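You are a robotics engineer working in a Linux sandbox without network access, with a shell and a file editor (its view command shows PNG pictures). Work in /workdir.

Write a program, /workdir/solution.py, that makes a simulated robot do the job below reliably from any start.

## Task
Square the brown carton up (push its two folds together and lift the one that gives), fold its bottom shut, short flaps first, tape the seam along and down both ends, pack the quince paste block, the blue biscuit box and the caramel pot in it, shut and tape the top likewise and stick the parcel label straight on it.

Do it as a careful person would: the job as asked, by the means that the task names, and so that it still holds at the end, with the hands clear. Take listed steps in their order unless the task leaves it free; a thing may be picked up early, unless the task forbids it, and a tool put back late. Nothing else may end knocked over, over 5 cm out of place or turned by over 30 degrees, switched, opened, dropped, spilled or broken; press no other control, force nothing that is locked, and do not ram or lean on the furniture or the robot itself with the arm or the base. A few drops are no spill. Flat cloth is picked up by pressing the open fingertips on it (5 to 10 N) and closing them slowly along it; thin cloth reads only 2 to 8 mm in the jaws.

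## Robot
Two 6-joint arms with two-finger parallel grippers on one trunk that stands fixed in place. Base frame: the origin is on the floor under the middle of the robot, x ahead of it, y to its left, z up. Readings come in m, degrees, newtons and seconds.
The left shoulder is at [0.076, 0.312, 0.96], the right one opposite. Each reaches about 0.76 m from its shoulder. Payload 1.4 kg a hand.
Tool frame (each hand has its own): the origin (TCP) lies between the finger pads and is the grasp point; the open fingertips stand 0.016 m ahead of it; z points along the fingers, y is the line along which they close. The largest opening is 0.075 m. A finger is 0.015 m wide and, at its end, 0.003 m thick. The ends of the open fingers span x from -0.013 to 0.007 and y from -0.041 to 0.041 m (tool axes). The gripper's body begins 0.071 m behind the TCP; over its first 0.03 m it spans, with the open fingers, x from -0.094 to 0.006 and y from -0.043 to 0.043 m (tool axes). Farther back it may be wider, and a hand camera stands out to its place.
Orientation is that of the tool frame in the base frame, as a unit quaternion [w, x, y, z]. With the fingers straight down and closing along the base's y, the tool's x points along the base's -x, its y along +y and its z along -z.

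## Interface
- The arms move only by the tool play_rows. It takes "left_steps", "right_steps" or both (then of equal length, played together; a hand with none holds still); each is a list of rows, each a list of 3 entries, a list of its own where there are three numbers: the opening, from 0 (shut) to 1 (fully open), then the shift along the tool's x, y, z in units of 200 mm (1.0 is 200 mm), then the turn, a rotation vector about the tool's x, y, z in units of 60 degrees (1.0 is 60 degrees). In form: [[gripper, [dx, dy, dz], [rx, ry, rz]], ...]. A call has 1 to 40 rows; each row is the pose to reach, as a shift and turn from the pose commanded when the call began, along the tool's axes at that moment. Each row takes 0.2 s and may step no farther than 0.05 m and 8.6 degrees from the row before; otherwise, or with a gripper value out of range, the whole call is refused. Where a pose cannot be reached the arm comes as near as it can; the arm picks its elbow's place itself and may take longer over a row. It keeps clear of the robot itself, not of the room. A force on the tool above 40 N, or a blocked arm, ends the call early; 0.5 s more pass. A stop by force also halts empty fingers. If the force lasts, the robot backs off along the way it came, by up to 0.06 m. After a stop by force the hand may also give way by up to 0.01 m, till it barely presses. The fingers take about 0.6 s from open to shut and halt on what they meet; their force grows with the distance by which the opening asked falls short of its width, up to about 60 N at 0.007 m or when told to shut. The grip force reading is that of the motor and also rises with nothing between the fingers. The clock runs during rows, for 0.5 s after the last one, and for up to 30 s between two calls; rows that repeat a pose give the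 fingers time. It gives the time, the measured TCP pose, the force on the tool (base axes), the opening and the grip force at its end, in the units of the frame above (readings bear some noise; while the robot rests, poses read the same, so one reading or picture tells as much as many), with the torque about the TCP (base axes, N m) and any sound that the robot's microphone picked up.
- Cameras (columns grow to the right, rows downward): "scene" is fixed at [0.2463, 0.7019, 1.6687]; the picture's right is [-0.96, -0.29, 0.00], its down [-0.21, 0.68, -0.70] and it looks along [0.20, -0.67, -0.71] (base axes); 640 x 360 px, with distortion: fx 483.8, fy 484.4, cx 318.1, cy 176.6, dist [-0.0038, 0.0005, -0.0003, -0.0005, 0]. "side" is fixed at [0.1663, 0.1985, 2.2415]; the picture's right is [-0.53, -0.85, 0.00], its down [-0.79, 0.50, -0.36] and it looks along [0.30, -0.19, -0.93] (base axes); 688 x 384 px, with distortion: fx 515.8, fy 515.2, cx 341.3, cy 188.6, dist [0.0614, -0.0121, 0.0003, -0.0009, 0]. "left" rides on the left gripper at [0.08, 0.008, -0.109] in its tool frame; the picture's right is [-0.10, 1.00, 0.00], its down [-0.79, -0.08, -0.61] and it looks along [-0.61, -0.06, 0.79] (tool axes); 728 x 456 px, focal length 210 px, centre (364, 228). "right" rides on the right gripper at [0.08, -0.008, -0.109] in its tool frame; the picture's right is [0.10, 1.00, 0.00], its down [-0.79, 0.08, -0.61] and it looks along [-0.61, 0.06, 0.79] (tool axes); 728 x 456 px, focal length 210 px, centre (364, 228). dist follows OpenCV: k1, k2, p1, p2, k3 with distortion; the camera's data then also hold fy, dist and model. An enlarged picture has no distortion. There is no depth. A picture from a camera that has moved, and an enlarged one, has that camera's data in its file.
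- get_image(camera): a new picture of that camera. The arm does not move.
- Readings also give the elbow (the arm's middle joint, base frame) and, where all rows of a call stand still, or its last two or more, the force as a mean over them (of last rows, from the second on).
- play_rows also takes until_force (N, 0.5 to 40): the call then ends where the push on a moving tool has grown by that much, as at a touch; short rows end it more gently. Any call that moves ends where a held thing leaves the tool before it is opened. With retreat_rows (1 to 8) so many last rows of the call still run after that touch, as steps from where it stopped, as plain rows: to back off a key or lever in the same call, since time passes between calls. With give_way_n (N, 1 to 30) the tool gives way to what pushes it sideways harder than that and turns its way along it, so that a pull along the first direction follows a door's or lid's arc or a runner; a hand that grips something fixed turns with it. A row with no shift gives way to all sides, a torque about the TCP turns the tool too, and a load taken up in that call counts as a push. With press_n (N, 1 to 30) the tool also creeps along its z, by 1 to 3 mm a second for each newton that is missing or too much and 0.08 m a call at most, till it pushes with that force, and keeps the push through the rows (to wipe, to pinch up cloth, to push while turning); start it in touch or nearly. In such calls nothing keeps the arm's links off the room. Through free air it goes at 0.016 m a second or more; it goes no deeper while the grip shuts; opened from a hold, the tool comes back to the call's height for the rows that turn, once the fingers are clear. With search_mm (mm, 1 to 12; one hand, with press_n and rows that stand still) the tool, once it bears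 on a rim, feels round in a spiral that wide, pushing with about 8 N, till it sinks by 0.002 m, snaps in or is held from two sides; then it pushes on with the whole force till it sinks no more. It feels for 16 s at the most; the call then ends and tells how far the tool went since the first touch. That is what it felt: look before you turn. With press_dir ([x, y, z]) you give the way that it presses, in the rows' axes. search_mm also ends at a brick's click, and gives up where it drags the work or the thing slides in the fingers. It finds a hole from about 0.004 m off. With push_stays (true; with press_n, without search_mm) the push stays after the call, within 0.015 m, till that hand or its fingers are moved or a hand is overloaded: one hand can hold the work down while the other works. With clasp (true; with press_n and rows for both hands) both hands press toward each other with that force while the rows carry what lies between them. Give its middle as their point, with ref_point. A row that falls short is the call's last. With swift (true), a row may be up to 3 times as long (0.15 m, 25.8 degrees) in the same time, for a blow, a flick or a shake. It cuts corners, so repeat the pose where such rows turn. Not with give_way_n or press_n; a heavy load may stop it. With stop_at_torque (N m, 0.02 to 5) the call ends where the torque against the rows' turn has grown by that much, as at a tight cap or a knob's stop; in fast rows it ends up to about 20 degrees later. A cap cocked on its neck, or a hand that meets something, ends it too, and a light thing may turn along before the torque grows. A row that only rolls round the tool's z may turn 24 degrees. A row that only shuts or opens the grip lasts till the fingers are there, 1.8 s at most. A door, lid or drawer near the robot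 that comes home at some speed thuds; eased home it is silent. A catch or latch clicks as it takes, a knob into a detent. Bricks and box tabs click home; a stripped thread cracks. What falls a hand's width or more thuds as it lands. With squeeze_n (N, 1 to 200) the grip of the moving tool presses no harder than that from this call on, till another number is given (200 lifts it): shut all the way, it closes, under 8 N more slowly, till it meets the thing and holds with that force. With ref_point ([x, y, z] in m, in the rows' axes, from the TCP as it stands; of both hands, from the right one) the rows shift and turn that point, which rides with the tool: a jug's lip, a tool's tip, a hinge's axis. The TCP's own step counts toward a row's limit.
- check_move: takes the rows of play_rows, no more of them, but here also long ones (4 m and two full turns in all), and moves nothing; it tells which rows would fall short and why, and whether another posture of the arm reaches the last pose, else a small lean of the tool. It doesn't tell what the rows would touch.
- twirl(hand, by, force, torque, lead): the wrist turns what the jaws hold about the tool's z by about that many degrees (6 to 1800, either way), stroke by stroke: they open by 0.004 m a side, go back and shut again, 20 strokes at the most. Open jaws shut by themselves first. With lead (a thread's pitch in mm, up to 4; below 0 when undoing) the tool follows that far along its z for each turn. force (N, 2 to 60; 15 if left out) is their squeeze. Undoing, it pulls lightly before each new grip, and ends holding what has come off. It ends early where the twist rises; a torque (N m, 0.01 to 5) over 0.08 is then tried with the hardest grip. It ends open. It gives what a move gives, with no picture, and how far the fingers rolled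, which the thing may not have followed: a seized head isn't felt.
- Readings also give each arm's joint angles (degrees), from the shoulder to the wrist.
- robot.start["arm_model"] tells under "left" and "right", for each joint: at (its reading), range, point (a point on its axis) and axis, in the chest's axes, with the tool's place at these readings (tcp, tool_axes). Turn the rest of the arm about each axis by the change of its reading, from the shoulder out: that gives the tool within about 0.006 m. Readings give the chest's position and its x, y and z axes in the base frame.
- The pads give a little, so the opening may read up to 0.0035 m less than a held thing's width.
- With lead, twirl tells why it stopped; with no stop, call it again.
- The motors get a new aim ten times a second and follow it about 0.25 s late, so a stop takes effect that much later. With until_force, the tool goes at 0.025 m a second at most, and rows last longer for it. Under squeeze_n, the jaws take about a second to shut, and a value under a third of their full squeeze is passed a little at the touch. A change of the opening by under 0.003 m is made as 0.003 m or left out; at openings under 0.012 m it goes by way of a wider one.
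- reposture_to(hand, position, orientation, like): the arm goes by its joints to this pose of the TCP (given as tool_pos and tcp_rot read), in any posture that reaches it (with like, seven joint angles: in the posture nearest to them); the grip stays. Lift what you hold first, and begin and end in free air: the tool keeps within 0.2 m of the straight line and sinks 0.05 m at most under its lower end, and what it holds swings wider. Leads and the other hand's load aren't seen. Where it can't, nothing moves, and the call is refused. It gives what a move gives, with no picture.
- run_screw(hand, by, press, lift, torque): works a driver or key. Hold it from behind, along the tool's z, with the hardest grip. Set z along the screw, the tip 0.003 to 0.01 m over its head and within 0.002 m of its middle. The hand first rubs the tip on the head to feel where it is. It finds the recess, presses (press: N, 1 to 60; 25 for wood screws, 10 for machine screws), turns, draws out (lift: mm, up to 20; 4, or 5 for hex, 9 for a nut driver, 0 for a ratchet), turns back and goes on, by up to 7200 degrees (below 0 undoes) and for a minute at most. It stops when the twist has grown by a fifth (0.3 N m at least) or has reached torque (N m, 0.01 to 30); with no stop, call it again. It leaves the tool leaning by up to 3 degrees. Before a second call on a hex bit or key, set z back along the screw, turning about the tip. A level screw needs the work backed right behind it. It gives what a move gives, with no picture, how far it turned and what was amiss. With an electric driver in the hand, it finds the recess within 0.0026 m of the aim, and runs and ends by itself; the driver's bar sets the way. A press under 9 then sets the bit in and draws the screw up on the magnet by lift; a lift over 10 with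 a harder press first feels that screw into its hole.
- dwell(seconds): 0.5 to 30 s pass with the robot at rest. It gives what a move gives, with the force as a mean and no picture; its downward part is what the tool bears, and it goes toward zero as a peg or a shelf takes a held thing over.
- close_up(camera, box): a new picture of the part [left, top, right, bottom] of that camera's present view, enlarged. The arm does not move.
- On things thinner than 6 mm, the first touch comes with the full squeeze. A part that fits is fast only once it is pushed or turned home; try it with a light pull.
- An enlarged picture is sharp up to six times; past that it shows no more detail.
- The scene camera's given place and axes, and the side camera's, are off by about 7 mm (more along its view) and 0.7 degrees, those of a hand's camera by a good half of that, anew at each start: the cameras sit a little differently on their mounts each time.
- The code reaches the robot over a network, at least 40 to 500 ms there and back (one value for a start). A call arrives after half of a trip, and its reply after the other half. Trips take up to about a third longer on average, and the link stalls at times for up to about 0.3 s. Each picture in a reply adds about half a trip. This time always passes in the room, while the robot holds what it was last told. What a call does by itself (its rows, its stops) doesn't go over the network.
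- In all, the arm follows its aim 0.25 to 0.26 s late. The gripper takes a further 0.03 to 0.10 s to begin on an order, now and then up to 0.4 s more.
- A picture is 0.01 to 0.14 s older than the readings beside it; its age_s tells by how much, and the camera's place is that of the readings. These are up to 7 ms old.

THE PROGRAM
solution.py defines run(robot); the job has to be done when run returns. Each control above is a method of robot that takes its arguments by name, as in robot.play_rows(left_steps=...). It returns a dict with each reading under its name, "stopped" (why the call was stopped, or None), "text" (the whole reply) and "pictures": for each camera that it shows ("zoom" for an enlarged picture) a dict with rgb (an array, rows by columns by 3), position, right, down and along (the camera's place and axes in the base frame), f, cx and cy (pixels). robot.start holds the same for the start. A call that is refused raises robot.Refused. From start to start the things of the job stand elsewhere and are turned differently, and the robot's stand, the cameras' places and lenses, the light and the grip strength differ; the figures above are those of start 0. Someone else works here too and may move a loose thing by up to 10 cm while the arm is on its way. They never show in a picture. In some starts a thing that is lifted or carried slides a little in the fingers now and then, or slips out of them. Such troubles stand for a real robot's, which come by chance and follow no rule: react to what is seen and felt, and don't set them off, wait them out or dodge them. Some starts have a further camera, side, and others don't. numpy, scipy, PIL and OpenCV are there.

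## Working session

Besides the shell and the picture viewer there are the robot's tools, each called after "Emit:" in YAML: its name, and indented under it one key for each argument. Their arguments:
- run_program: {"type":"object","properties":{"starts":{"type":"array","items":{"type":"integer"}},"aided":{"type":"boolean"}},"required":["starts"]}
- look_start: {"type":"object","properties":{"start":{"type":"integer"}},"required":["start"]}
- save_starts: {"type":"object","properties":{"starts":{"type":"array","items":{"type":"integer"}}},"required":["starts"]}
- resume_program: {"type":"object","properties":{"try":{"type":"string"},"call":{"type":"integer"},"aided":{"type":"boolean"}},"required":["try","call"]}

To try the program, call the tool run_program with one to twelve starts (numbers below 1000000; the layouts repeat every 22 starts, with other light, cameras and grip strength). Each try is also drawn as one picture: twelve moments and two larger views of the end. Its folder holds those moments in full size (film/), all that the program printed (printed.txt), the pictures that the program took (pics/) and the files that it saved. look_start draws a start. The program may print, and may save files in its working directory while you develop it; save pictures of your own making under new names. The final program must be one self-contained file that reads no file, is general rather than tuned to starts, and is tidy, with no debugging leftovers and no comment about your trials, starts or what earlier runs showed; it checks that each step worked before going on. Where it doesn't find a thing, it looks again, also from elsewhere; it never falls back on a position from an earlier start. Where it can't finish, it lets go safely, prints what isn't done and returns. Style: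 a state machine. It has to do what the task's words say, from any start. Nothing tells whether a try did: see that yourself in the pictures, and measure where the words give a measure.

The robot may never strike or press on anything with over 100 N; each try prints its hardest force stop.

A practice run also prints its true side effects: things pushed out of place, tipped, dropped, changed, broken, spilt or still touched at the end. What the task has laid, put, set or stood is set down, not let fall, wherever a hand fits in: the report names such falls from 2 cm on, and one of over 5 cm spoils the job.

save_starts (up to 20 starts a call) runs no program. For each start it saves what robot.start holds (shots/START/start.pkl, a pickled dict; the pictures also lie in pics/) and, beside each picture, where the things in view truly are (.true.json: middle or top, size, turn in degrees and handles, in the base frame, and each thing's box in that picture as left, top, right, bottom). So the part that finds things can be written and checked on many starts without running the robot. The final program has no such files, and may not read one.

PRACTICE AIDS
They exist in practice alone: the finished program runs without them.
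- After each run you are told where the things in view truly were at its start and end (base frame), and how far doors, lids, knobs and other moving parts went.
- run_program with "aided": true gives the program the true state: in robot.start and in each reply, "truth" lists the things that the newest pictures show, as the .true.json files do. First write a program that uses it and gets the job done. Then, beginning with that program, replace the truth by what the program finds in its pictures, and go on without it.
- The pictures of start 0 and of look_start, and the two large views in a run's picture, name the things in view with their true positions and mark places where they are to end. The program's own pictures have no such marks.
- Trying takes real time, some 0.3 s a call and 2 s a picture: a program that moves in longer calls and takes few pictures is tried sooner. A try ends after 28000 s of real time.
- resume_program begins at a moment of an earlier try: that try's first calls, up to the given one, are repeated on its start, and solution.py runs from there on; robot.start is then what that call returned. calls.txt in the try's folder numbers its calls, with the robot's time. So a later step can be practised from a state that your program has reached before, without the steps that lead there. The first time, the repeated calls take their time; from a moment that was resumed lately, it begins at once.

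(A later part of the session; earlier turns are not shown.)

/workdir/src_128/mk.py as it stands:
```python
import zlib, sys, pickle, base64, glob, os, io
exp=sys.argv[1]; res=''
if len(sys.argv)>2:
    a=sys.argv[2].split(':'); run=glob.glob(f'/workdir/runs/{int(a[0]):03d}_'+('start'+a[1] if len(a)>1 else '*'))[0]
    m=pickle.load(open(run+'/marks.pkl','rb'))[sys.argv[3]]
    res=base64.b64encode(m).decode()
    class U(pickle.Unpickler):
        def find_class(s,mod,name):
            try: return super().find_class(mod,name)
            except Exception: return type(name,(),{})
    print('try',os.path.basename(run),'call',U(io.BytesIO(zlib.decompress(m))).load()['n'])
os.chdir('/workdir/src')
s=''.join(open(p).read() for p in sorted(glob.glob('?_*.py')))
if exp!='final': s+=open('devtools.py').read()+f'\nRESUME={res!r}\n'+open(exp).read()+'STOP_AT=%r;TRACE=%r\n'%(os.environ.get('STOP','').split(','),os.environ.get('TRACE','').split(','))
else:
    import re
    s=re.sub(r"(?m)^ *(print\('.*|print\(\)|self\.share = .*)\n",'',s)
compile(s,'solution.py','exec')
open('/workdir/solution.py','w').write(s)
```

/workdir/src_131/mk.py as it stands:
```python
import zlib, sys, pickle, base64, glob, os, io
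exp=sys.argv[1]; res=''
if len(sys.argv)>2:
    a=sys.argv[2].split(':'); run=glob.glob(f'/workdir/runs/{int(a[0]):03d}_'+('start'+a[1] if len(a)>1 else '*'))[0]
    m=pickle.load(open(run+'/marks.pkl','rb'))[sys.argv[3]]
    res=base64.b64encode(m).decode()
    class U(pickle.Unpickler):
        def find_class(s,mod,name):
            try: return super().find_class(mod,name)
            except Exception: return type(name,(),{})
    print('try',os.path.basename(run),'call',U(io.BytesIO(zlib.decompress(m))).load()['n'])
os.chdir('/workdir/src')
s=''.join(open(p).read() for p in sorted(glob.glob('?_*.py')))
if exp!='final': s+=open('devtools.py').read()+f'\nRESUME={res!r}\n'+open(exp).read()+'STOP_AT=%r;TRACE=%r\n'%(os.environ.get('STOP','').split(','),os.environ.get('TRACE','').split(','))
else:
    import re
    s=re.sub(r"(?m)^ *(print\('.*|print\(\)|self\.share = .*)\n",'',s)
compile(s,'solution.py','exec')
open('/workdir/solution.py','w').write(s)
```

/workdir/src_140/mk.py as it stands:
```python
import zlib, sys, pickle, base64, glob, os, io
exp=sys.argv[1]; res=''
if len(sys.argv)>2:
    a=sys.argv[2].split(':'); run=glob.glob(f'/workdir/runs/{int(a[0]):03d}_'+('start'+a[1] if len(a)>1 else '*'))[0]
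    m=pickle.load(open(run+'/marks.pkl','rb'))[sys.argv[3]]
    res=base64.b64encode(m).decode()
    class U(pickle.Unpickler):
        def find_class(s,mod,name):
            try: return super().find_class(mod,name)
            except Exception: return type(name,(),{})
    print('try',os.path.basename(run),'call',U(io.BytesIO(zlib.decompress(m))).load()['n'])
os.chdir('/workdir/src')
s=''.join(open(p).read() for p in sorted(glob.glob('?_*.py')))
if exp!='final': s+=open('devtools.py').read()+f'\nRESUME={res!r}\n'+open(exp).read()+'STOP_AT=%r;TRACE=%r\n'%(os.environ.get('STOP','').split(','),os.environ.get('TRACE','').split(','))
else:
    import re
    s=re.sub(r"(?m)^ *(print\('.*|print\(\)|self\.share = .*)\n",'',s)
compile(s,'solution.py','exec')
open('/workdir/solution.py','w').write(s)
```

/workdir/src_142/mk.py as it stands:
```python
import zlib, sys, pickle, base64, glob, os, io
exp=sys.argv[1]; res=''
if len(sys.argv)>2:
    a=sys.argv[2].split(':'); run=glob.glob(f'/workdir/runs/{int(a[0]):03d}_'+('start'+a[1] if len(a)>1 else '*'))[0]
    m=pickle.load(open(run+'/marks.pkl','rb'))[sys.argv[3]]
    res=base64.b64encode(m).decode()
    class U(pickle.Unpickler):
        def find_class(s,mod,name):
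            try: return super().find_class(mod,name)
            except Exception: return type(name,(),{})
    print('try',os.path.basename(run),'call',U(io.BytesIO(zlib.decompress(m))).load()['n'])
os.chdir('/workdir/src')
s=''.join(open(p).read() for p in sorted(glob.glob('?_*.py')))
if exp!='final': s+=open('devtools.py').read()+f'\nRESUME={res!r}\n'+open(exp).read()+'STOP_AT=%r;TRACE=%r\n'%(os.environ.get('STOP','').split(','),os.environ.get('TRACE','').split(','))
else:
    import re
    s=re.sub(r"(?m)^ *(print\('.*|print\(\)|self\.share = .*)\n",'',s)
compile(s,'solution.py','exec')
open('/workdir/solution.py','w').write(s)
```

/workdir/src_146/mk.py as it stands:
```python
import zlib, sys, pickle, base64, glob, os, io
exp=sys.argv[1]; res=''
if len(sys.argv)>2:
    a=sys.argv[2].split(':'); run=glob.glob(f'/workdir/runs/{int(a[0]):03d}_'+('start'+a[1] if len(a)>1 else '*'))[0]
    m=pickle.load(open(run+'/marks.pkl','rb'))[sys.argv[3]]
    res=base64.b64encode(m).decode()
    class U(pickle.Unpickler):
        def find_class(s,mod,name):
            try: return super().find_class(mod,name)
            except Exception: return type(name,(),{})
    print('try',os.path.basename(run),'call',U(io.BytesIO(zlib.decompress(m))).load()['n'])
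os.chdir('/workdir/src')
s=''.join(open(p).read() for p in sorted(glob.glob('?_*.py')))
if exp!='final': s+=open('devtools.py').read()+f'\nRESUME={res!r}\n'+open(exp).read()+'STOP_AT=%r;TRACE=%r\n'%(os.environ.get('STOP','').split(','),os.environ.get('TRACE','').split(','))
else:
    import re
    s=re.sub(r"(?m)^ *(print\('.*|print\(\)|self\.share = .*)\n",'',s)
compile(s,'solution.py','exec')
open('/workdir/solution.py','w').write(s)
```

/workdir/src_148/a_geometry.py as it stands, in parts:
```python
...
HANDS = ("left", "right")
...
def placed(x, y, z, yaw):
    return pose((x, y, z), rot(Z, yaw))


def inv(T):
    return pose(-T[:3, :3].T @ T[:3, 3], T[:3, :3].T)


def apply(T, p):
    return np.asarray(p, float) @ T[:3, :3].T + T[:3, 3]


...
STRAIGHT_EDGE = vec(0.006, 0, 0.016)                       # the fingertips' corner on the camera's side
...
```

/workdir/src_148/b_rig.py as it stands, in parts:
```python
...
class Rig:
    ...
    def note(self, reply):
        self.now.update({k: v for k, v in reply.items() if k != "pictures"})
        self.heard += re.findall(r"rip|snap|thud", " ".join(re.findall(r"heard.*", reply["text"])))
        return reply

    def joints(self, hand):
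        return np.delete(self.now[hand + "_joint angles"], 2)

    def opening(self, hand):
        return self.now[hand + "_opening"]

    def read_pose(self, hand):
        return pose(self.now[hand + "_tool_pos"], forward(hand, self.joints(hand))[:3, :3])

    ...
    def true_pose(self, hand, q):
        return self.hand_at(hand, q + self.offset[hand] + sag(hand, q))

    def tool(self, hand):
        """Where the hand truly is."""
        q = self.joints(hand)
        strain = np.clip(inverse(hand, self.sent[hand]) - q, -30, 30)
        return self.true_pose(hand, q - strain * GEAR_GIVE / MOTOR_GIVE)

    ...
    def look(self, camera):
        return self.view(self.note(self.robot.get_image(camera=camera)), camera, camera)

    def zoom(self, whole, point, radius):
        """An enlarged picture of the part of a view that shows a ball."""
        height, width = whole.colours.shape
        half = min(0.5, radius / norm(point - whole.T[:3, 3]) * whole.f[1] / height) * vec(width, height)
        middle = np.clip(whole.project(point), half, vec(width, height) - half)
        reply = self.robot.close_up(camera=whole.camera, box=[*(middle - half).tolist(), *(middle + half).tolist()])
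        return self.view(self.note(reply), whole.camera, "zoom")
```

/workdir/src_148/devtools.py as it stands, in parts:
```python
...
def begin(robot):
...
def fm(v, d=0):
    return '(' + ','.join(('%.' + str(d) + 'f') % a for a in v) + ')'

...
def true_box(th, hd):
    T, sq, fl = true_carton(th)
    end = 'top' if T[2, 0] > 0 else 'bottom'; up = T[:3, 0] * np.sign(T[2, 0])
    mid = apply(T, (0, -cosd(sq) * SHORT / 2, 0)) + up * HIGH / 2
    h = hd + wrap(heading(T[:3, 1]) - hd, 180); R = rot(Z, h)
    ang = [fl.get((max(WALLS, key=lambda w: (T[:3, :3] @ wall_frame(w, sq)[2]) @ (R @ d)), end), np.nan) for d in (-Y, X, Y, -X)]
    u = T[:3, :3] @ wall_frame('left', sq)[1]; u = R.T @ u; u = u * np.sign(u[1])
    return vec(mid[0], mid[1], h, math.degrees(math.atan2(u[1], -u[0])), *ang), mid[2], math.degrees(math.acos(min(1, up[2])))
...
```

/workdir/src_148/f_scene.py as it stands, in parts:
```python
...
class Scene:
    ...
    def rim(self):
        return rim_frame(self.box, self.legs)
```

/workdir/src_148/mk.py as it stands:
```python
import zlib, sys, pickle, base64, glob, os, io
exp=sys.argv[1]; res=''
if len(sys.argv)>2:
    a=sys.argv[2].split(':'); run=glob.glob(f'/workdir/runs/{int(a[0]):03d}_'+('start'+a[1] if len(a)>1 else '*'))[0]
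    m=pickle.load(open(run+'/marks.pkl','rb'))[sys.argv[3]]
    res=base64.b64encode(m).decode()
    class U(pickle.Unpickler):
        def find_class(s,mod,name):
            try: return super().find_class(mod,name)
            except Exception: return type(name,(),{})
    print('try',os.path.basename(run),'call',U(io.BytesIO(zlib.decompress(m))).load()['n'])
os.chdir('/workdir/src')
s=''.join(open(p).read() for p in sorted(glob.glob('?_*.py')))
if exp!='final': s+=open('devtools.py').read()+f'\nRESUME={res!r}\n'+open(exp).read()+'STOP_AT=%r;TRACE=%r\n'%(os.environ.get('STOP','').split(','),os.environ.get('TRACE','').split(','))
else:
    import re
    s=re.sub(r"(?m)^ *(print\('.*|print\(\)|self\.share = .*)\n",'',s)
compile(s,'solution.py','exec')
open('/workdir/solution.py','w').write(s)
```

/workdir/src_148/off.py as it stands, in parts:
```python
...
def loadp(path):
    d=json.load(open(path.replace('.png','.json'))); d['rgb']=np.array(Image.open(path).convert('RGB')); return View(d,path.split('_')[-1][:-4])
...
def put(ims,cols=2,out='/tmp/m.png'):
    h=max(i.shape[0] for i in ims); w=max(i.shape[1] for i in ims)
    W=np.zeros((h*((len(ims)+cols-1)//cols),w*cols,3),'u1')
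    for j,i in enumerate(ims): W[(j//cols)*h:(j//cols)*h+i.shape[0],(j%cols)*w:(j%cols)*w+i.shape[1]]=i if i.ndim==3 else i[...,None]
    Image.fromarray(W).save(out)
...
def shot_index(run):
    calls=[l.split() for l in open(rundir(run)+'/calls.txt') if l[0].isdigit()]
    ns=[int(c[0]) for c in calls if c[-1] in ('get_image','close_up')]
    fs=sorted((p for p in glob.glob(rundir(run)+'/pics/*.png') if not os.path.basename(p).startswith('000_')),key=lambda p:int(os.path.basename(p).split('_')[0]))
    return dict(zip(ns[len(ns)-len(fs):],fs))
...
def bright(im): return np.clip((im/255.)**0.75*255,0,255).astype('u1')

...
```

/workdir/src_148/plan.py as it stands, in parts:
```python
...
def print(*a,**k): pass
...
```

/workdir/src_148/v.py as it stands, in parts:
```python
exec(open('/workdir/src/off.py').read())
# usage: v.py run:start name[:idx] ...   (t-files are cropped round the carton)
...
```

View /tmp/m.png

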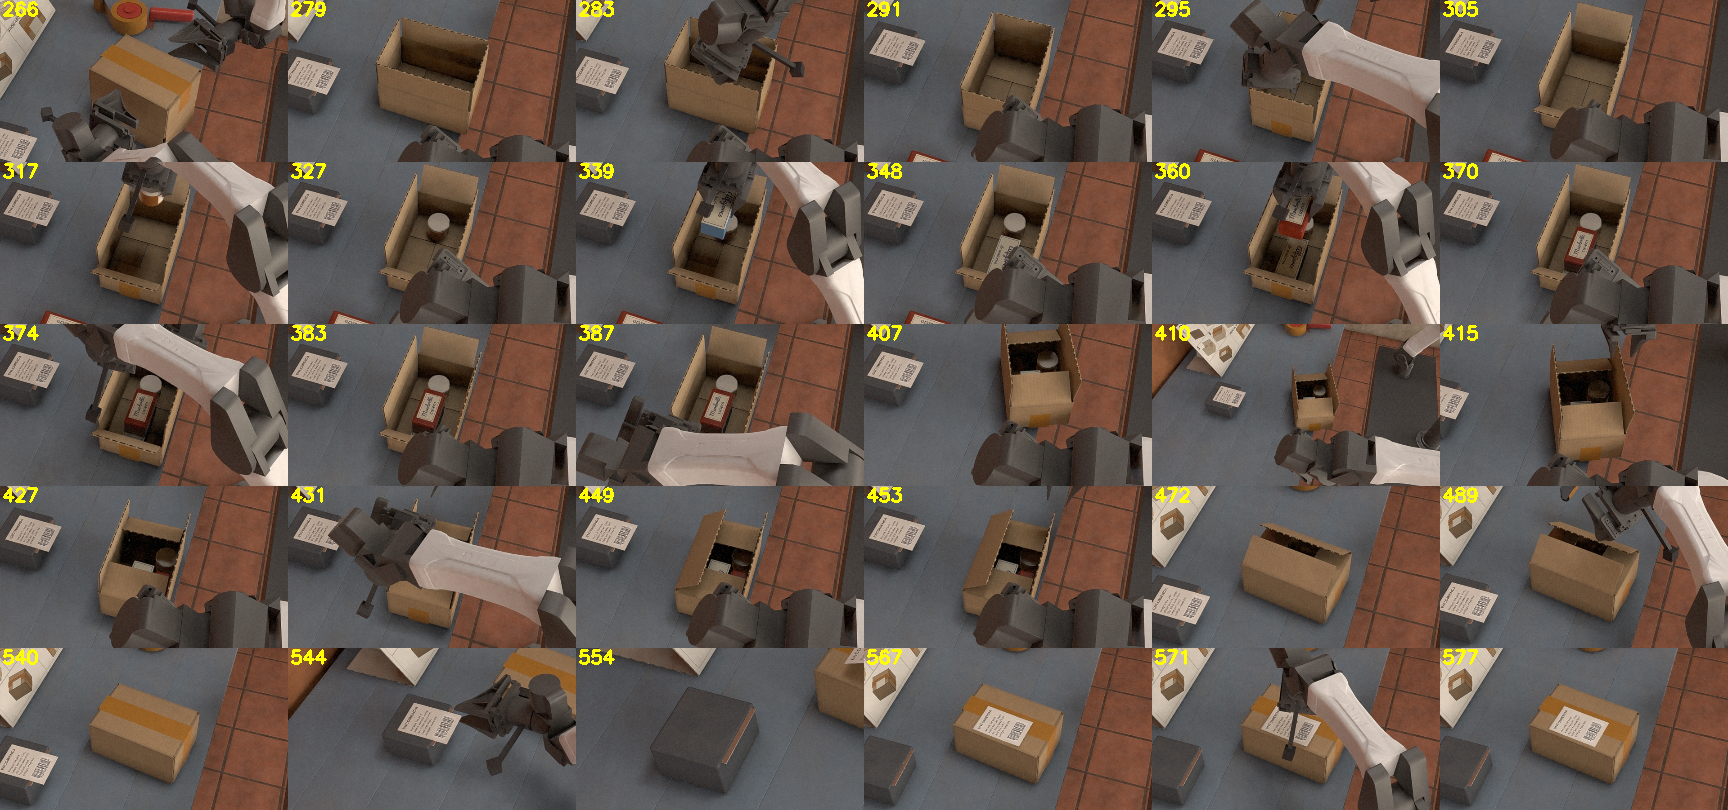

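```bash
cd /workdir/src; sed -n 45,185p i_flaps.py; sed -n 385,410p /workdir/runs/148_start214/calls.txt | paste - - - - -; cat > /tmp/a.py <<'E'
exec(open('/workdir/src/off.py').read())
I=shot_index('148:214')
ims=[]
for c in I:
  if 383<=c<=412:
    im=cv2.resize(loadp(I[c]).rgb,(440,260)); im=bright(im); cv2.putText(im,str(c),(2,15),0,0.6,(255,255,0),2); ims.append(im)
put(ims,4)
E
python3 /tmp/a.py; ls /workdir/runs/148_start214/film
```

```text
        for h, (out, first, R) in flaps.items():
            a = first - share * (first + most)
            T = at_point(on_flap(out, a, 0.054, -0.009 - off) + up * Z, R)
            stage[h] = rig.order(h, W @ T, force * W[:3, :3] @ flap_normal(out, a - 12 * sind(2 * a)))
        return stage
    arrive(scene, {h: 0 for h in HANDS}, **bending(0, 0.02))
    rig.go(*[bending(s, 0, np.interp(s, (0, 0.2, 1), forces)) for s in np.linspace(0, 1, 7)], step=0.008)
    rig.go(bending(0.8), bending(0.45), bending(0.35, 0.005, up=0.07), step=0.012)


def spread_long_flaps(scene):
    """A long flap that leans inward would bar the short ones' way. The hands lean apart to keep clear of each other."""
    lean = np.interp(scene.box[4] + scene.box[6], (6, 16), (42, 50))
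    bend_outward(scene, {"left": (-Y, scene.box[4], lean_axes(-lean, 2, 0)), "right": (Y, scene.box[6], lean_axes(lean, -10, 180))}, 25, (2, 3, 4))
    scene.box[[4, 6]] = -3


def flare_short_flaps(scene):
    """Makes room for the hand that packs."""
    bend_outward(scene, {h: (side_of(h) * X, scene.box[6 - side_of(h)], lean_axes(-17 * side_of(h), -20, 90 + 16 * side_of(h))) for h in HANDS},
                 78, (2, 4, 5))
    scene.box[[5, 7]] = -34


def fold_short_flaps(scene):
    """The inner finger of each hand folds a short flap; the jaws end astride the far long flap."""
    rig, W = scene.rig, scene.rim()
    first = {"left": scene.box[5], "right": scene.box[7]}

    def folding(share, off=0.0, push=1.0):
        stage = {}
        for h in HANDS:
            out, R, a = side_of(h) * X, from_end(h, 15), first[h] + share * (105 - first[h])
            point = vec(np.interp(a, (20, 60), (-0.011, 0.006)), np.sign(R[1, 1]) * 0.039, 0.016)
            T = W @ at_point(on_flap(out, a, np.interp(a, (0, 30, 90), (0.052, 0.058, 0.048)), off) - 0.034 * Y, R, point)
            force = push * np.interp(a, (first[h], first[h] + 15, 105), (2, 4.5, 5.5))
            stage[h] = rig.order(h, T, -force * W[:3, :3] @ flap_normal(out, a - 15 * sind(2 * min(a, 90))), point)
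        return stage
    arrive(scene, {h: 0.075 for h in HANDS}, **folding(0, 0.02, 0))
    scene.box[[5, 7]] = 30
    rig.go(*map(folding, np.linspace(0, 1, 10)), step=0.008, turn=4, squeeze_n=20)
    heights = [apply(inv(W) @ rig.tool(h), STRAIGHT_EDGE)[2] for h in HANDS]
    print('   shorts', fm(1000 * np.array(heights)))
    if max(heights) > 0.03:
        raise Trouble("a short flap doesn't go down")
    scene.box[[5, 7]] = 84


def half_folded(scene):
    """Whether the short flaps have been folded already."""
    return min(scene.box[[5, 7]]) > 45


def fold_first_flaps(scene):
    """Folds the short flaps, leans the far long flap over them, hands it over to the left fingers and presses it shut."""
    rig, W = scene.rig, scene.rim()

    def astride(hand, lean, up, x=0.06, force=0.0):
        p = -Y * (SHORT + CARD) / 2 + side_of(hand) * x * X + up * (rot(X, -lean) @ Z)
        return rig.order(hand, W @ at_point(p, from_end(hand, lean), STRAIGHT_EDGE), -force * Z)

    def pressing(a, force=0.0, width=0.022, lean=-6):
        """One fingertip lies on the flap, the other is hooked behind its edge; a steep flap jams unless they lean along with it."""
        R = rot(X, -lean) @ aim((-1, 0, -1), X)
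        point = vec(0.006, -np.sign(R[1, 1]) * width / 2, 0.016)
        return rig.order("left", W @ at_point(on_flap(-Y, a, 0.05) + 0.03 * X, R, point), force * (0.3 * cosd(a) * W[:3, 1] - Z), point)
    if half_folded(scene):
        arrive(scene, {h: 0.06 for h in HANDS}, **{h: astride(h, max(12, scene.box[4]), 0.085) for h in HANDS})
    else:
        fold_short_flaps(scene)
    rig.go(*[{**{h: astride(h, lean, up, force=5) for h in HANDS}, "width": {h: width for h in HANDS}}
             for lean, up, width in ((max(28, scene.box[4]), -0.006, 0.035), (48, 0, 0.016))], step=0.008, turn=4)
    rig.move("right", astride("right", 52, 0.004, force=6), width=0, step=0.008, squeeze_n=25)
    rig.jaws(right=0)
    if rig.opening("right") < 0.001:
        raise Trouble("the long flap is not in the jaws")
    rig.move("left", astride("left", 46, 0.022, 0.065), astride("left", 44, 0.04, 0.135), width=0.02, step=0.01)
    over = shifted(pressing(46, 0, 0.036), 0.012 * Z)
    rig.move("left", shifted(astride("left", 30, 0.045, 0.135), 0.04 * Z), shifted(over, 0.03 * Z), over, width=0.036, step=0.02)
    rig.settle(left=over)
    rig.go({"left": pressing(48, 2, 0.036)}, {"left": pressing(50, 3), "width": {"left": 0.022}}, {"left": pressing(52, 9)}, step=0.006)
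    rig.jaws(right=0.02)
    rig.move("right", astride("right", 52, 0.045, 0.135), shifted(astride("right", 40, 0.045, 0.14), 0.05 * Z), step=0.01)
    if apply(inv(W) @ rig.tool("left"), STRAIGHT_EDGE)[2] < -0.008:
        raise Trouble("the fingers have slid off the long flap")
    rig.go(*[{"left": pressing(a, force, width, lean), "width": {"left": width}} for a, force, width, lean in
             ((60, 9, 0.022, 4), (72, 9, 0.022, 17), (80, 10, 0.03, 12), (90, 14, 0.03, -3))], step=0.008, turn=4)
    rig.wait(3)
    rig.move("left", pressing(85, 0, 0.036), pressing(55, 0, 0.036), shifted(pressing(45, 0, 0.036), 0.06 * Z), width=0.036, step=0.012)
    scene.box[4:] = ONE_FOLDED


def flap_pinch(a):
    """The right hand's pose on the left long flap, which leans by this angle."""
    return turned(pose((-0.085, 0.072, 0.04), lean_axes(40, 0, 180)), X, a, vec(0, 0.072, 0))


def on_left_flap(a, lean=0.0):
    """The left hand over that flap: one fingertip lies on it, the other is hooked behind its edge."""
    return at_point(on_flap(Y, a, 0.05) + 0.01 * X, rot(X, lean) @ aim(toward(-35, 47), -Z), HOOKING_TIP)


def slide_way(scene, spot):
    """The carton's poses on its way to a spot; it goes sideways and turns where it is nearest to the robot."""
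    here, change = scene.box[:3], spot - scene.box[:3]
    ahead, aside = ((0, 0, 0.25, 1), (0, 0.3, 1, 1)) if change[0] > 0 else ((0, 0.75, 1, 1), (0, 0, 0.7, 1))
    return [rim_frame(here + change * [np.interp(s, (0, 0.2, 0.8, 1), shares) for shares in (ahead, aside, aside)], scene.legs)
            for s in np.linspace(0.1, 1, 10)]


def carry_by_flap(scene, spot, G):
    """Slides and turns the carton to a spot with the grip G on the upright long flap on its left, and keeps hold of that."""
    rig, W, goal = scene.rig, scene.rim(), rim_frame(spot, scene.legs)
    before = rig.eased("right", W @ G @ pose(-0.075 * Z))
    rig.travel({"right": 0.04}, right=[rig.eased("right", shifted(before, 0.05 * Z)), before])
    scene.confirm_carton(["right"])
    rig.move("right", W @ G, step=0.015)
    rig.settle(right=W @ G)
    rig.jaws(40, right=0)
    if rig.opening("right") < 0.001:
        raise Trouble("the flap is not in the jaws")
    rig.move("right", *[T @ G for T in slide_way(scene, spot)], step=0.02, turn=6, carrying=True)
    rig.settle(right=goal @ G)
    scene.box = vec(*spot, *scene.box[3:])


def fold_second_long_flap(scene):
    """Leans the flap that the right hand holds, hands it over to the left fingers and presses it shut."""
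    rig, W = scene.rig, scene.rim()

    def pressing(a, force=0.0, lean=-10.0, up=0.0):
        return rig.order("left", shifted(W @ on_left_flap(a, lean), up * Z), -force * Z, HOOKING_TIP)
    rig.move("right", *[rig.order("right", W @ flap_pinch(a), -min(8, 4 + a / 8) * Z) for a in np.linspace(scene.box[6], 42, 6)], step=0.01, turn=4)
    slid = apply(rig.tool("right") @ inv(flap_pinch(0)), on_flap(Y, 0, 0.05)) - apply(W, on_flap(Y, 41, 0.05))
    print('slid', fm(1000 * slid))
    W = shifted(W, (slid @ W[:3, 1]) * W[:3, 1])
    over = pressing(41, up=slid[2] + 0.016)
    rig.travel({"left": 0.036}, left=[rig.eased("left", shifted(over, 0.06 * Z - 0.03 * W[:3, 0] + 0.03 * W[:3, 1])), over])
    rig.settle(left=over)
    rig.move("left", pressing(41, 2), pressing(45, 10), step=0.008)
    rig.move("right", W @ flap_pinch(42), step=0.01)
385 631.9 s get_image	386 635.4 s play_rows	387 635.5 s close_up	388 635.7 s get_image	389 635.9 s get_image
390 637.4 s play_rows	391 638.3 s play_rows	392 644.7 s play_rows	393 649.0 s play_rows	394 650.0 s play_rows
395 651.0 s play_rows	396 654.5 s play_rows	397 657.3 s play_rows	398 658.2 s play_rows	399 661.4 s play_rows
400 662.6 s play_rows	401 666.5 s play_rows	402 669.8 s play_rows	403 673.4 s dwell	404 677.3 s play_rows
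405 678.6 s play_rows	406 681.2 s play_rows	407 681.4 s close_up	408 681.6 s get_image	409 681.8 s get_image
410 682.2 s close_up				
00_0s.png
01_28s.png
02_62s.png
03_105s.png
04_159s.png
05_247s.png
06_311s.png
07_433s.png
08_602s.png
09_745s.png
10_872s.png
11_1019s.png
```

View /tmp/m.png

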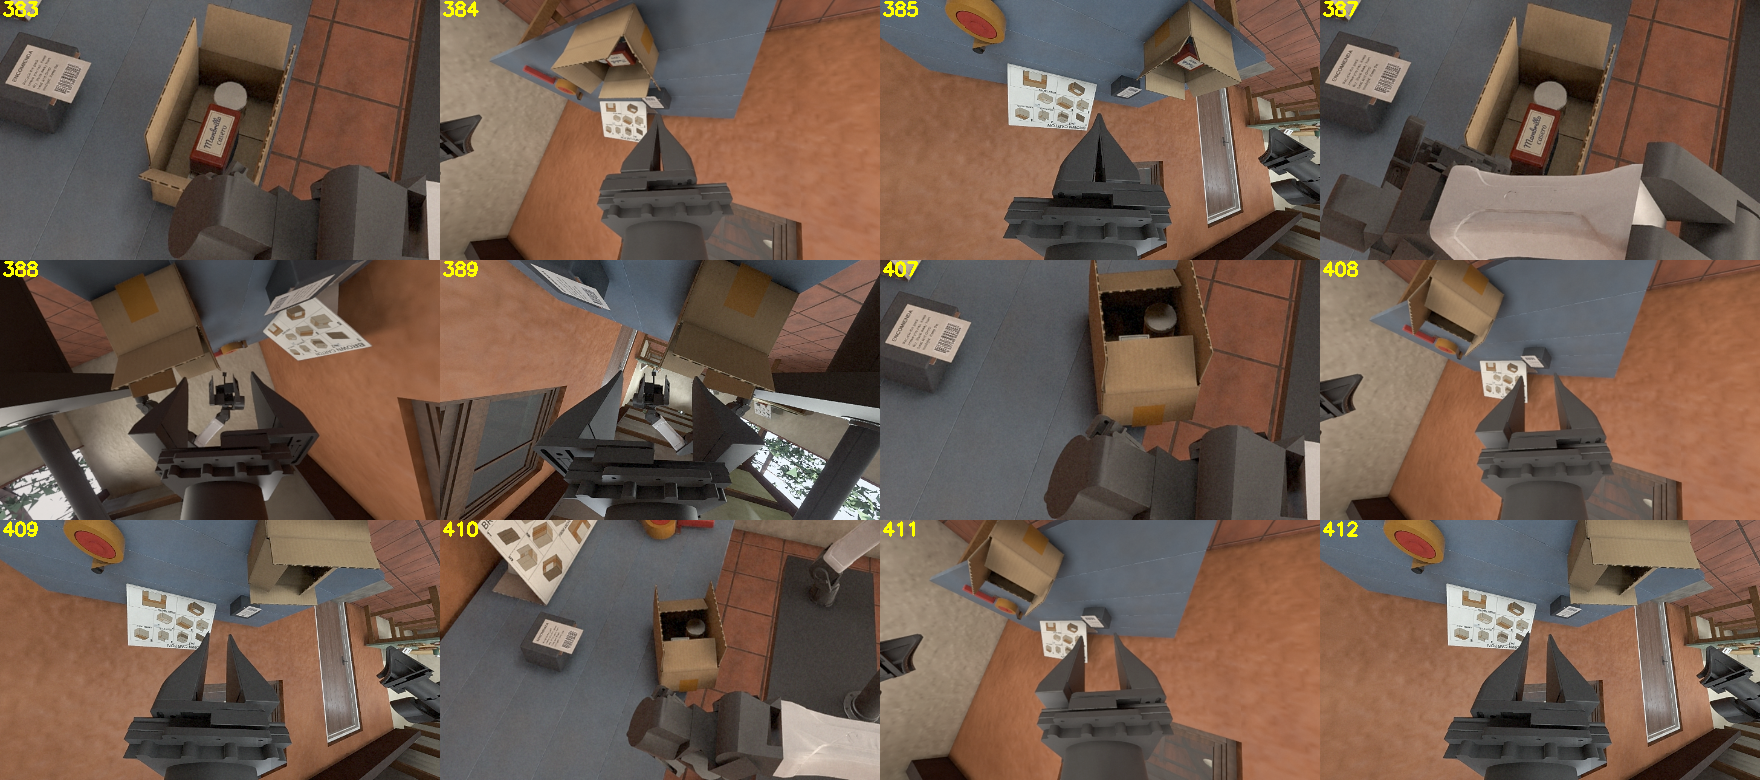

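Emit:
resume_program:
  try: "140_start176"
  call: 92
  aided: true

```text
start 176: the program ran to its end; ended at 611 s after 105 calls; force stops 0; side effects: none; picture: runs/149_start176/film.png
truly, at the start (base frame, m): brown carton middle [0.511, -0.118, 0.742], turned -80.0 degrees; quince paste block middle [0.629, 0.25, 0.758], turned 25.0 degrees; brown carton inside top [0.467, -0.125, 0.813], turned -80.0 degrees; blue biscuit box middle [0.497, 0.12, 0.761], turned -5.0 degrees; caramel pot middle [0.458, 0.241, 0.764], turned 73.0 degrees; parcel label middle [0.722, 0.029, 0.815], turned -103.0 degrees; brown carton front bottom flap middle [0.426, -0.132, 0.742], turned to 0.0 degrees (shut 90.0, open 0.0); brown carton left bottom flap middle [0.424, -0.097, 0.748], turned to 0.0 degrees (shut 90.0, open 0.0); brown carton back bottom flap middle [0.449, -0.27, 0.751], turned to 0.0 degrees (shut 90.0, open 0.0); brown carton left wall middle [0.505, -0.083, 0.748], turned to 2.0 degrees (shut 90.0, open 0.0); brown carton back wall middle [0.534, -0.256, 0.751], turned to 178.0 degrees (shut 90.0, open 0.0); brown carton left top flap middle [0.586, -0.069, 0.748], turned to 0.0 degrees (shut 90.0, open 0.0); brown carton front top flap middle [0.596, -0.103, 0.742], turned to 0.0 degrees (shut 90.0, open 0.0); brown carton back top flap middle [0.62, -0.241, 0.751], turned to 0.0 degrees (shut 90.0, open 0.0)
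truly, at the end (base frame, m): brown carton middle [0.472, -0.046, 0.742], turned -87.0 degrees; quince paste block middle [0.4, 0.345, 0.758], turned 90.0 degrees; brown carton inside top [0.427, -0.049, 0.813], turned -87.0 degrees; blue biscuit box middle [0.516, 0.335, 0.761], turned 0.0 degrees; caramel pot middle [0.458, 0.241, 0.764], turned 73.0 degrees; parcel label middle [0.722, 0.029, 0.815], turned -103.0 degrees; brown carton left wall middle [0.47, -0.011, 0.748], turned to 2.0 degrees (shut 90.0, open 0.0); brown carton left top flap middle [0.552, -0.007, 0.748], turned to 0.0 degrees (shut 90.0, open 0.0); brown carton left bottom flap middle [0.387, -0.015, 0.748], turned to 0.0 degrees (shut 90.0, open 0.0); brown carton front top flap middle [0.558, -0.042, 0.742], turned to 0.0 degrees (shut 90.0, open 0.0); brown carton front bottom flap middle [0.385, -0.051, 0.742], turned to 0.0 degrees (shut 90.0, open 0.0); brown carton back wall middle [0.479, -0.186, 0.751], turned to 178.0 degrees (shut 90.0, open 0.0); brown carton back top flap middle [0.565, -0.181, 0.751], turned to 0.0 degrees (shut 90.0, open 0.0); brown carton back bottom flap middle [0.393, -0.19, 0.751], turned to 0.0 degrees (shut 90.0, open 0.0); label feeder middle [0.747, 0.023, 0.777], turned -103.0 degrees
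truly, parts that move: brown carton front bottom flap turns from 90 (shut) to 0 (open) degrees: 0 at the start, 0 to 0 on the way, 0 at the end; brown carton left bottom flap turns from 90 (shut) to 0 (open) degrees: 0 at the start, 0 to 0 on the way, 0 at the end; brown carton back bottom flap turns from 90 (shut) to 0 (open) degrees: 0 at the start, 0 to 0 on the way, 0 at the end; brown carton left wall turns from 90 (shut) to 0 (open) degrees: 2 at the start, 2 to 2 on the way, 2 at the end; brown carton back wall turns from 90 (shut) to 0 (open) degrees: 178 at the start, 178 to 178 on the way, 178 at the end; brown carton left top flap turns from 90 (shut) to 0 (open) degrees: 0 at the start, 0 to 0 on the way, 0 at the end; brown carton front top flap turns from 90 (shut) to 0 (open) degrees: 0 at the start, 0 to 0 on the way, 0 at the end; brown carton back top flap turns from 90 (shut) to 0 (open) degrees: 0 at the start, 0 to 0 on the way, 0 at the end
RESULT shut fast 0 []
RESULT open fast 0 []
RESULT shut slow 0 []
RESULT open slow 0 []
```

```bash
cd /workdir/src; STOP=label TRACE=first_flaps python3 mk.py x8.py; grep -n "def packing_spot" -A12 ?_*.py
```

```text
g_goods.py:58:def packing_spot(scene):
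g_goods.py-59-    """Where the carton stands, with its seam from right to left, to be packed and to have its short flaps folded."""
g_goods.py-60-    return vec(max(0.425, 0.532 - scene.support((0.45, 0))), 0.01, 90)
g_goods.py-61-
g_goods.py-62-
g_goods.py-63-def opening_spot(scene):
g_goods.py-64-    """Where the flat carton has room for a hand at either fold."""
g_goods.py-65-    return vec(np.clip(scene.places[LABEL][0] - 0.2, 0.42, 0.47), max(-0.11, scene.places[GUN][1] + 0.335), 0, 2)
g_goods.py-66-
g_goods.py-67-
g_goods.py-68-def out_of_way(scene, name, place, margin=0.0):
g_goods.py-69-    balls = footprint(name)
g_goods.py-70-    return (apply(on_table(place), balls[:, :3])[:, 1] - balls[:, 3]).min() > opening_spot(scene)[1] + 0.275 + margin
```

Emit:
run_program:
  starts: [214]
  aided: true

```text
start 214: the program ran to its end; ended at 934 s after 602 calls; force stops 0; side effects: none; picture: runs/150_start214/film.png
truly, at the start (base frame, m): brown carton middle [0.548, -0.193, 0.742], turned -99.0 degrees; quince paste block middle [0.43, 0.005, 0.758], turned -6.0 degrees; brown carton inside top [0.504, -0.186, 0.813], turned -99.0 degrees; blue biscuit box middle [0.61, 0.052, 0.761], turned -167.0 degrees; caramel pot middle [0.384, 0.144, 0.764], turned 163.0 degrees; parcel label middle [0.715, 0.01, 0.815], turned -90.0 degrees; brown carton left bottom flap middle [0.472, -0.146, 0.748], turned to 0.0 degrees (shut 90.0, open 0.0); brown carton front bottom flap middle [0.463, -0.18, 0.742], turned to 0.0 degrees (shut 90.0, open 0.0); brown carton back bottom flap middle [0.442, -0.318, 0.751], turned to 0.0 degrees (shut 90.0, open 0.0); brown carton right bottom flap middle [0.441, -0.353, 0.744], turned to -0.0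 degrees (shut 90.0, open 0.0); brown carton left wall middle [0.553, -0.158, 0.748], turned to 2.0 degrees (shut 90.0, open 0.0); brown carton back wall middle [0.527, -0.331, 0.751], turned to 178.0 degrees (shut 90.0, open 0.0); brown carton left top flap middle [0.635, -0.17, 0.748], turned to 0.0 degrees (shut 90.0, open 0.0); brown carton front top flap middle [0.633, -0.205, 0.742], turned to 0.0 degrees (shut 90.0, open 0.0)
truly, at the end (base frame, m): brown carton middle [0.509, -0.099, 0.792], turned -9.0 degrees; quince paste block middle [0.519, -0.174, 0.806], turned 172.0 degrees; brown carton inside top [0.498, -0.17, 0.748], turned -9.0 degrees; blue biscuit box middle [0.527, -0.176, 0.768], turned -8.0 degrees; caramel pot middle [0.436, -0.163, 0.771], turned -175.0 degrees; parcel label middle [0.715, 0.01, 0.815], turned -90.0 degrees; brown carton left top flap middle [0.428, -0.159, 0.839], turned to 90.0 degrees (shut 90.0, open 0.0); brown carton back top flap middle [0.493, -0.206, 0.843], turned to 90.3 degrees (shut 90.0, open 0.0); brown carton back wall middle [0.488, -0.241, 0.792], turned to 90.2 degrees (shut 90.0, open 0.0); brown carton left wall middle [0.393, -0.154, 0.792], turned to 89.8 degrees (shut 90.0, open 0.0); brown carton front top flap middle [0.504, -0.134, 0.843], turned to 90.3 degrees (shut 90.0, open 0.0); brown carton right top flap middle [0.569, -0.181, 0.839], turned to 90.0 degrees (shut 90.0, open 0.0); brown carton left bottom flap middle [0.428, -0.159, 0.745], turned to 89.7 degrees (shut 90.0, open 0.0); brown carton back bottom flap middle [0.493, -0.206, 0.742], turned to 90.0 degrees (shut 90.0, open 0.0); brown carton right wall middle [0.604, -0.186, 0.792], turned to 89.8 degrees (shut 90.0, open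 0.0); brown carton front bottom flap middle [0.504, -0.134, 0.742], turned to 90.0 degrees (shut 90.0, open 0.0)
truly, parts that move: brown carton left bottom flap turns from 90 (shut) to 0 (open) degrees: 0 at the start, 0 to 117.8 on the way, 89.7 at the end; brown carton front bottom flap turns from 90 (shut) to 0 (open) degrees: 0 at the start, -6.2 to 90.4 on the way, 90 at the end; brown carton back bottom flap turns from 90 (shut) to 0 (open) degrees: 0 at the start, -12 to 90.3 on the way, 90 at the end; brown carton right bottom flap turns from 90 (shut) to 0 (open) degrees: -0 at the start, -0 to 117.7 on the way, 89.7 at the end; brown carton left wall turns from 90 (shut) to 0 (open) degrees: 2 at the start, 2 to 135 on the way, 89.8 at the end; brown carton back wall turns from 90 (shut) to 0 (open) degrees: 178 at the start, 45 to 178 on the way, 90.2 at the end; brown carton left top flap turns from 90 (shut) to 0 (open) degrees: 0 at the start, -73.1 to 117.7 on the way, 90 at the end; brown carton front top flap turns from 90 (shut) to 0 (open) degrees: 0 at the start, -21.2 to 90.4 on the way, 90.3 at the end
smooth run 20 7
```

```bash
cd /workdir/runs/150_start214; grep -n -B1 -A26 "MARK first_flaps" log.txt | cut -c1-170
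```

```text
24-   box (426,12,90,90,-0,-0,0,-0) e (-5,-1,0,0,1,0,-1,-1)  a0.95
25:MARK first_flaps141 t221
26-  @142 (426,12,90,90,-0,-0,0,-0) tilt0 l(136,-71,100)o75 r(-139,-70,99)o75 (2,2,1)
27-   confirm (-0,-2,-0) 0.87 (-0,-2,-0) 0.88
28-  @147 (426,12,90,90,-0,-0,0,-0) tilt0 l(136,-69,47)o75 r(-140,-70,46)o75 (0,2,2)
29-  @149 (426,12,90,90,-0,-0,0,-0) tilt0 l(137,-70,44)o75 r(-138,-71,44)o75 (0,0,1)
30-  @151 (427,14,91,90,-0,118,0,118) tilt0 l(67,-71,-8)o75 r(-70,-67,-10)o75 (1,-0,6)
31-   shorts (-8,-10)
32-  @153 (431,14,91,92,42,99,0,97) tilt0 l(57,-65,3)o17 r(-65,-67,6)o17 (-3,1,8)
33-  @155 (429,14,91,91,53,98,0,93) tilt0 l(58,-66,3)o16 r(-64,-66,4)o4 (-1,-1,6)
34-  @157 (429,14,91,91,53,98,0,93) tilt0 l(58,-66,3)o16 r(-64,-65,4)o4 (-0,1,5)
35-  @159 (416,23,93,91,52,86,0,93) tilt1 l(120,-51,24)o20 r(-66,-67,3)o4 (-2,-2,-0)
36-  @161 (416,23,93,91,52,86,0,93) tilt1 l(14,-24,50)o36 r(-67,-67,3)o4 (2,0,1)
37-  @163 (416,23,93,91,52,86,0,93) tilt1 l(16,-26,49)o36 r(-67,-67,3)o4 (2,-1,0)
38-  @165 (416,24,93,91,51,86,0,93) tilt1 l(18,-22,31)o27 r(-67,-67,3)o4 (-4,2,6)
39-  @167 (416,23,93,91,47,86,0,95) tilt0 l(19,-23,35)o24 r(-67,-71,9)o20 (-1,0,9)
40-  @169 (393,6,84,91,38,84,0,86) tilt2 l(22,-29,42)o22 r(-126,-87,81)o21 (-3,-3,8)
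41-  @171 (421,5,83,91,72,88,0,89) tilt3 l(23,-16,14)o32 r(-126,-62,76)o21 (-1,-2,13)
42-  @174 (397,9,83,91,39,84,0,86) tilt2 l(34,-37,103)o36 r(-128,-86,81)o21 (-3,2,-3)
43-   box (397,9,83,91,39,84,0,86) e (-4,-1,-0,1,1,2,-6,-2) z910 tilt2 a0.87
44-MARK place179 t273
45-   confirm (-0,-0,0) 0.93 (-0,-0,0) 0.93
46-   box (431,10,90,91,38,84,-0,86) e (-6,-3,-0,-0,-1,2,1,-3)  a0.94
47:MARK first_flaps195 t292
48-  @196 (431,9,90,91,38,84,-0,86) tilt0 l(59,-18,131)o60 r(-64,-14,130)o60 (1,0,1)
49-   confirm (-1,-1,-1) 0.88 (-1,-0,-1) 0.88
50-  @201 (431,9,90,91,38,84,-0,86) tilt0 l(57,-16,71)o60 r(-64,-16,68)o60 (0,1,1)
51-  @203 (431,9,90,91,38,84,-0,86) tilt0 l(57,-17,70)o60 r(-64,-16,68)o60 (0,0,-0)
52-  @205 (431,9,90,91,38,84,-0,86) tilt0 l(58,-16,68)o60 r(-64,-16,68)o60 (0,-0,0)
53-  @207 (457,10,89,91,61,91,-6,91) tilt1 l(55,-43,8)o17 r(-62,-44,9)o15 (1,0,4)
54-  @209 (452,10,89,91,55,92,-3,88) tilt0 l(56,-49,8)o14 r(-61,-51,15)o3 (0,0,5)
55-  @211 (452,10,89,91,55,92,-3,88) tilt0 l(55,-49,8)o14 r(-61,-51,15)o3 (-1,0,5)
56-  @213 (448,11,90,91,55,86,-3,88) tilt0 l(129,-22,24)o20 r(-61,-51,15)o3 (0,-1,-1)
57-  @215 (448,11,90,91,55,86,-3,88) tilt0 l(27,4,51)o36 r(-61,-51,15)o3 (6,-2,1)
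58-  @217 (448,11,90,91,56,86,-4,88) tilt0 l(23,-6,39)o21 r(-61,-51,15)o3 (5,-0,10)
59-  @219 (439,12,92,93,64,87,-1,94) tilt0 l(28,-8,29)o21 r(-65,-55,10)o20 (1,-0,5)
60-  @221 (429,6,89,93,66,87,-1,89) tilt0 l(34,-11,27)o22 r(-137,-39,79)o20 (2,-1,6)
61-  @223 (433,6,89,93,90,90,-1,90) tilt0 l(35,-1,5)o30 r(-137,-35,79)o20 (-2,2,14)
62-  @226 (432,1,89,93,50,85,-1,89) tilt0 l(35,-12,99)o36 r(-132,-36,79)o20 (-4,0,-1)
63-   box (432,1,89,93,50,85,-1,89) e (-5,-3,-0,-0,0,1,-0,-3)  a0.96
64-MARK second_flap231 t340
65-   confirm (-0,-0,-0) 0.94 (-0,-0,-0) 0.94
66-slid (-2,3,-0)
67-   box (458,-224,-17,91,48,87,51,87) e (-6,-3,0,0,2,-1,1,-1)  a0.91
68-MARK tape255 t392
69- slid (-0.0,0.8,3.1) 9 1.9 a0 [[82. 12.]] R(352,-271,62)T(350,-273,61,-169,-142,89)
70- slid (0.5,0.6,4.4) 9 2.9 a0 [[74. 11.]] R(119,-148,28)T(117,-149,28,50,0,-2)
71-   confirm (-1,1,0) 0.91 (-1,1,0) 0.91
72-   hold (-59,-7,6)
73- slid (0.0,0.6,3.8) 8 3.5 a0 [[79. 14.]] box (-0,1,3) [[92. 34.]] R(138,0,-39)T(137,1,-35,79,1,-1)
--
110-   goods c(-64,-2,-72)y13 t0 b(29,-1,-75)y1 t3 q(22,-1,-37)y1 t3
111:MARK first_flaps460 t704
112-  @461 (429,15,89,90,-3,-35,-7,-35) tilt0 l(162,-72,85)o75 r(-169,-73,85)o75 (-0,0,1)
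113-   confirm (-1,-0,0) 0.94 (-1,-0,0) 0.93
114-  @466 (429,15,89,90,-3,-35,-7,-35) tilt0 l(163,-71,25)o75 r(-167,-71,25)o75 (0,0,0)
115-  @468 (429,15,89,90,-3,-35,-7,-35) tilt0 l(160,-69,20)o75 r(-164,-70,21)o75 (1,1,1)
116-  @470 (429,15,89,90,-3,-35,-7,-35) tilt0 l(162,-68,20)o75 r(-164,-70,21)o75 (-2,1,0)
117-  @472 (429,15,89,90,-3,-35,-7,-35) tilt0 l(160,-70,23)o75 r(-164,-70,21)o75 (-1,0,0)
118-  @474 (429,15,89,90,-3,100,-7,118) tilt0 l(61,-66,2)o75 r(-68,-65,-11)o75 (-3,3,9)
119-   shorts (2,-11)
120-  @476 (430,15,89,90,40,96,-7,94) tilt0 l(56,-66,5)o16 r(-61,-68,6)o15 (-2,-0,6)
121-  @478 (430,14,89,90,52,98,-7,93) tilt0 l(57,-66,4)o16 r(-59,-64,3)o4 (2,-1,4)
122-  @480 (430,14,89,90,52,98,-7,93) tilt0 l(57,-66,4)o16 r(-60,-65,4)o4 (1,-2,4)
123-  @482 (430,15,89,90,52,87,-7,93) tilt0 l(132,-37,27)o20 r(-60,-65,4)o4 (-0,-1,-1)
124-  @484 (430,14,89,90,52,87,-7,93) tilt0 l(29,-13,55)o36 r(-60,-65,4)o4 (4,-1,0)
125-  @486 (430,14,89,90,52,87,-7,93) tilt0 l(30,-13,49)o36 r(-60,-65,4)o4 (2,-0,1)
126-  @488 (430,15,89,90,54,87,-7,93) tilt0 l(29,-17,32)o23 r(-60,-65,4)o4 (5,-2,9)
127-  @490 (430,14,89,90,54,87,-7,93) tilt0 l(29,-17,32)o23 r(-60,-69,10)o20 (1,0,10)
128-  @492 (429,14,89,90,54,87,-7,87) tilt0 l(29,-17,33)o23 r(-140,-37,78)o20 (1,-1,8)
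129-  @494 (429,14,88,90,90,90,-7,90) tilt0 l(32,-3,5)o30 r(-140,-37,78)o20 (-1,1,14)
130-  @497 (429,14,89,90,49,87,-7,87) tilt0 l(29,-12,93)o36 r(-140,-37,78)o20 (-0,-0,-2)
131-   box (429,14,88,90,49,87,-7,87) e (-6,-2,0,0,1,-3,0,-3)  a0.96
132-   goods c(-63,-3,-72)y14 t0 b(29,-1,-75)y1 t3 q(22,-2,-37)y1 t3
133-MARK second_flap502 t758
134-   confirm (0,-0,-0) 0.96 (0,-0,-0) 0.96
135-slid (-2,8,-0)
136-   box (498,-170,-9,90,49,87,50,87) e (-6,-2,0,0,-0,-6,-3,-1)  a0.97
137-   goods c(-63,-3,-72)y13 t0 b(29,-2,-75)y1 t3 q(22,-1,-37)y1 t3
```

```bash
cd /workdir/src; cat > xs.py <<'E'
import builtins
def run(robot):
    scene,rig,extra=begin(robot)
    rig.note(robot.start)
    for h in HANDS: rig.sent[h],rig.cmd[h],rig.width[h]=rig.read_pose(h),rig.true_pose(h,rig.joints(h)),rig.opening(h)
    rig.robot.fresh={}; rig.zoom(scene.overview,scene.rim()[:3,3],0.2); rig.look('left'); rig.look('right')
    t,z,tilt=true_box(rig.robot.fresh,scene.box[2]); F=inv(placed(t[0],t[1],z,t[2]))
    builtins.print('NOW',fm(t*(1000,1000,1,1,1,1,1,1)),'tilt%.0f'%tilt,*[h[0]+fm(1000*apply(F@rig.tool(h),STRAIGHT_EDGE))+'o%.0f'%(1000*rig.opening(h)) for h in HANDS])
E
python3 mk.py xs.py 150:214 first_flaps460
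```

```text
try 150_start214 call 460
```

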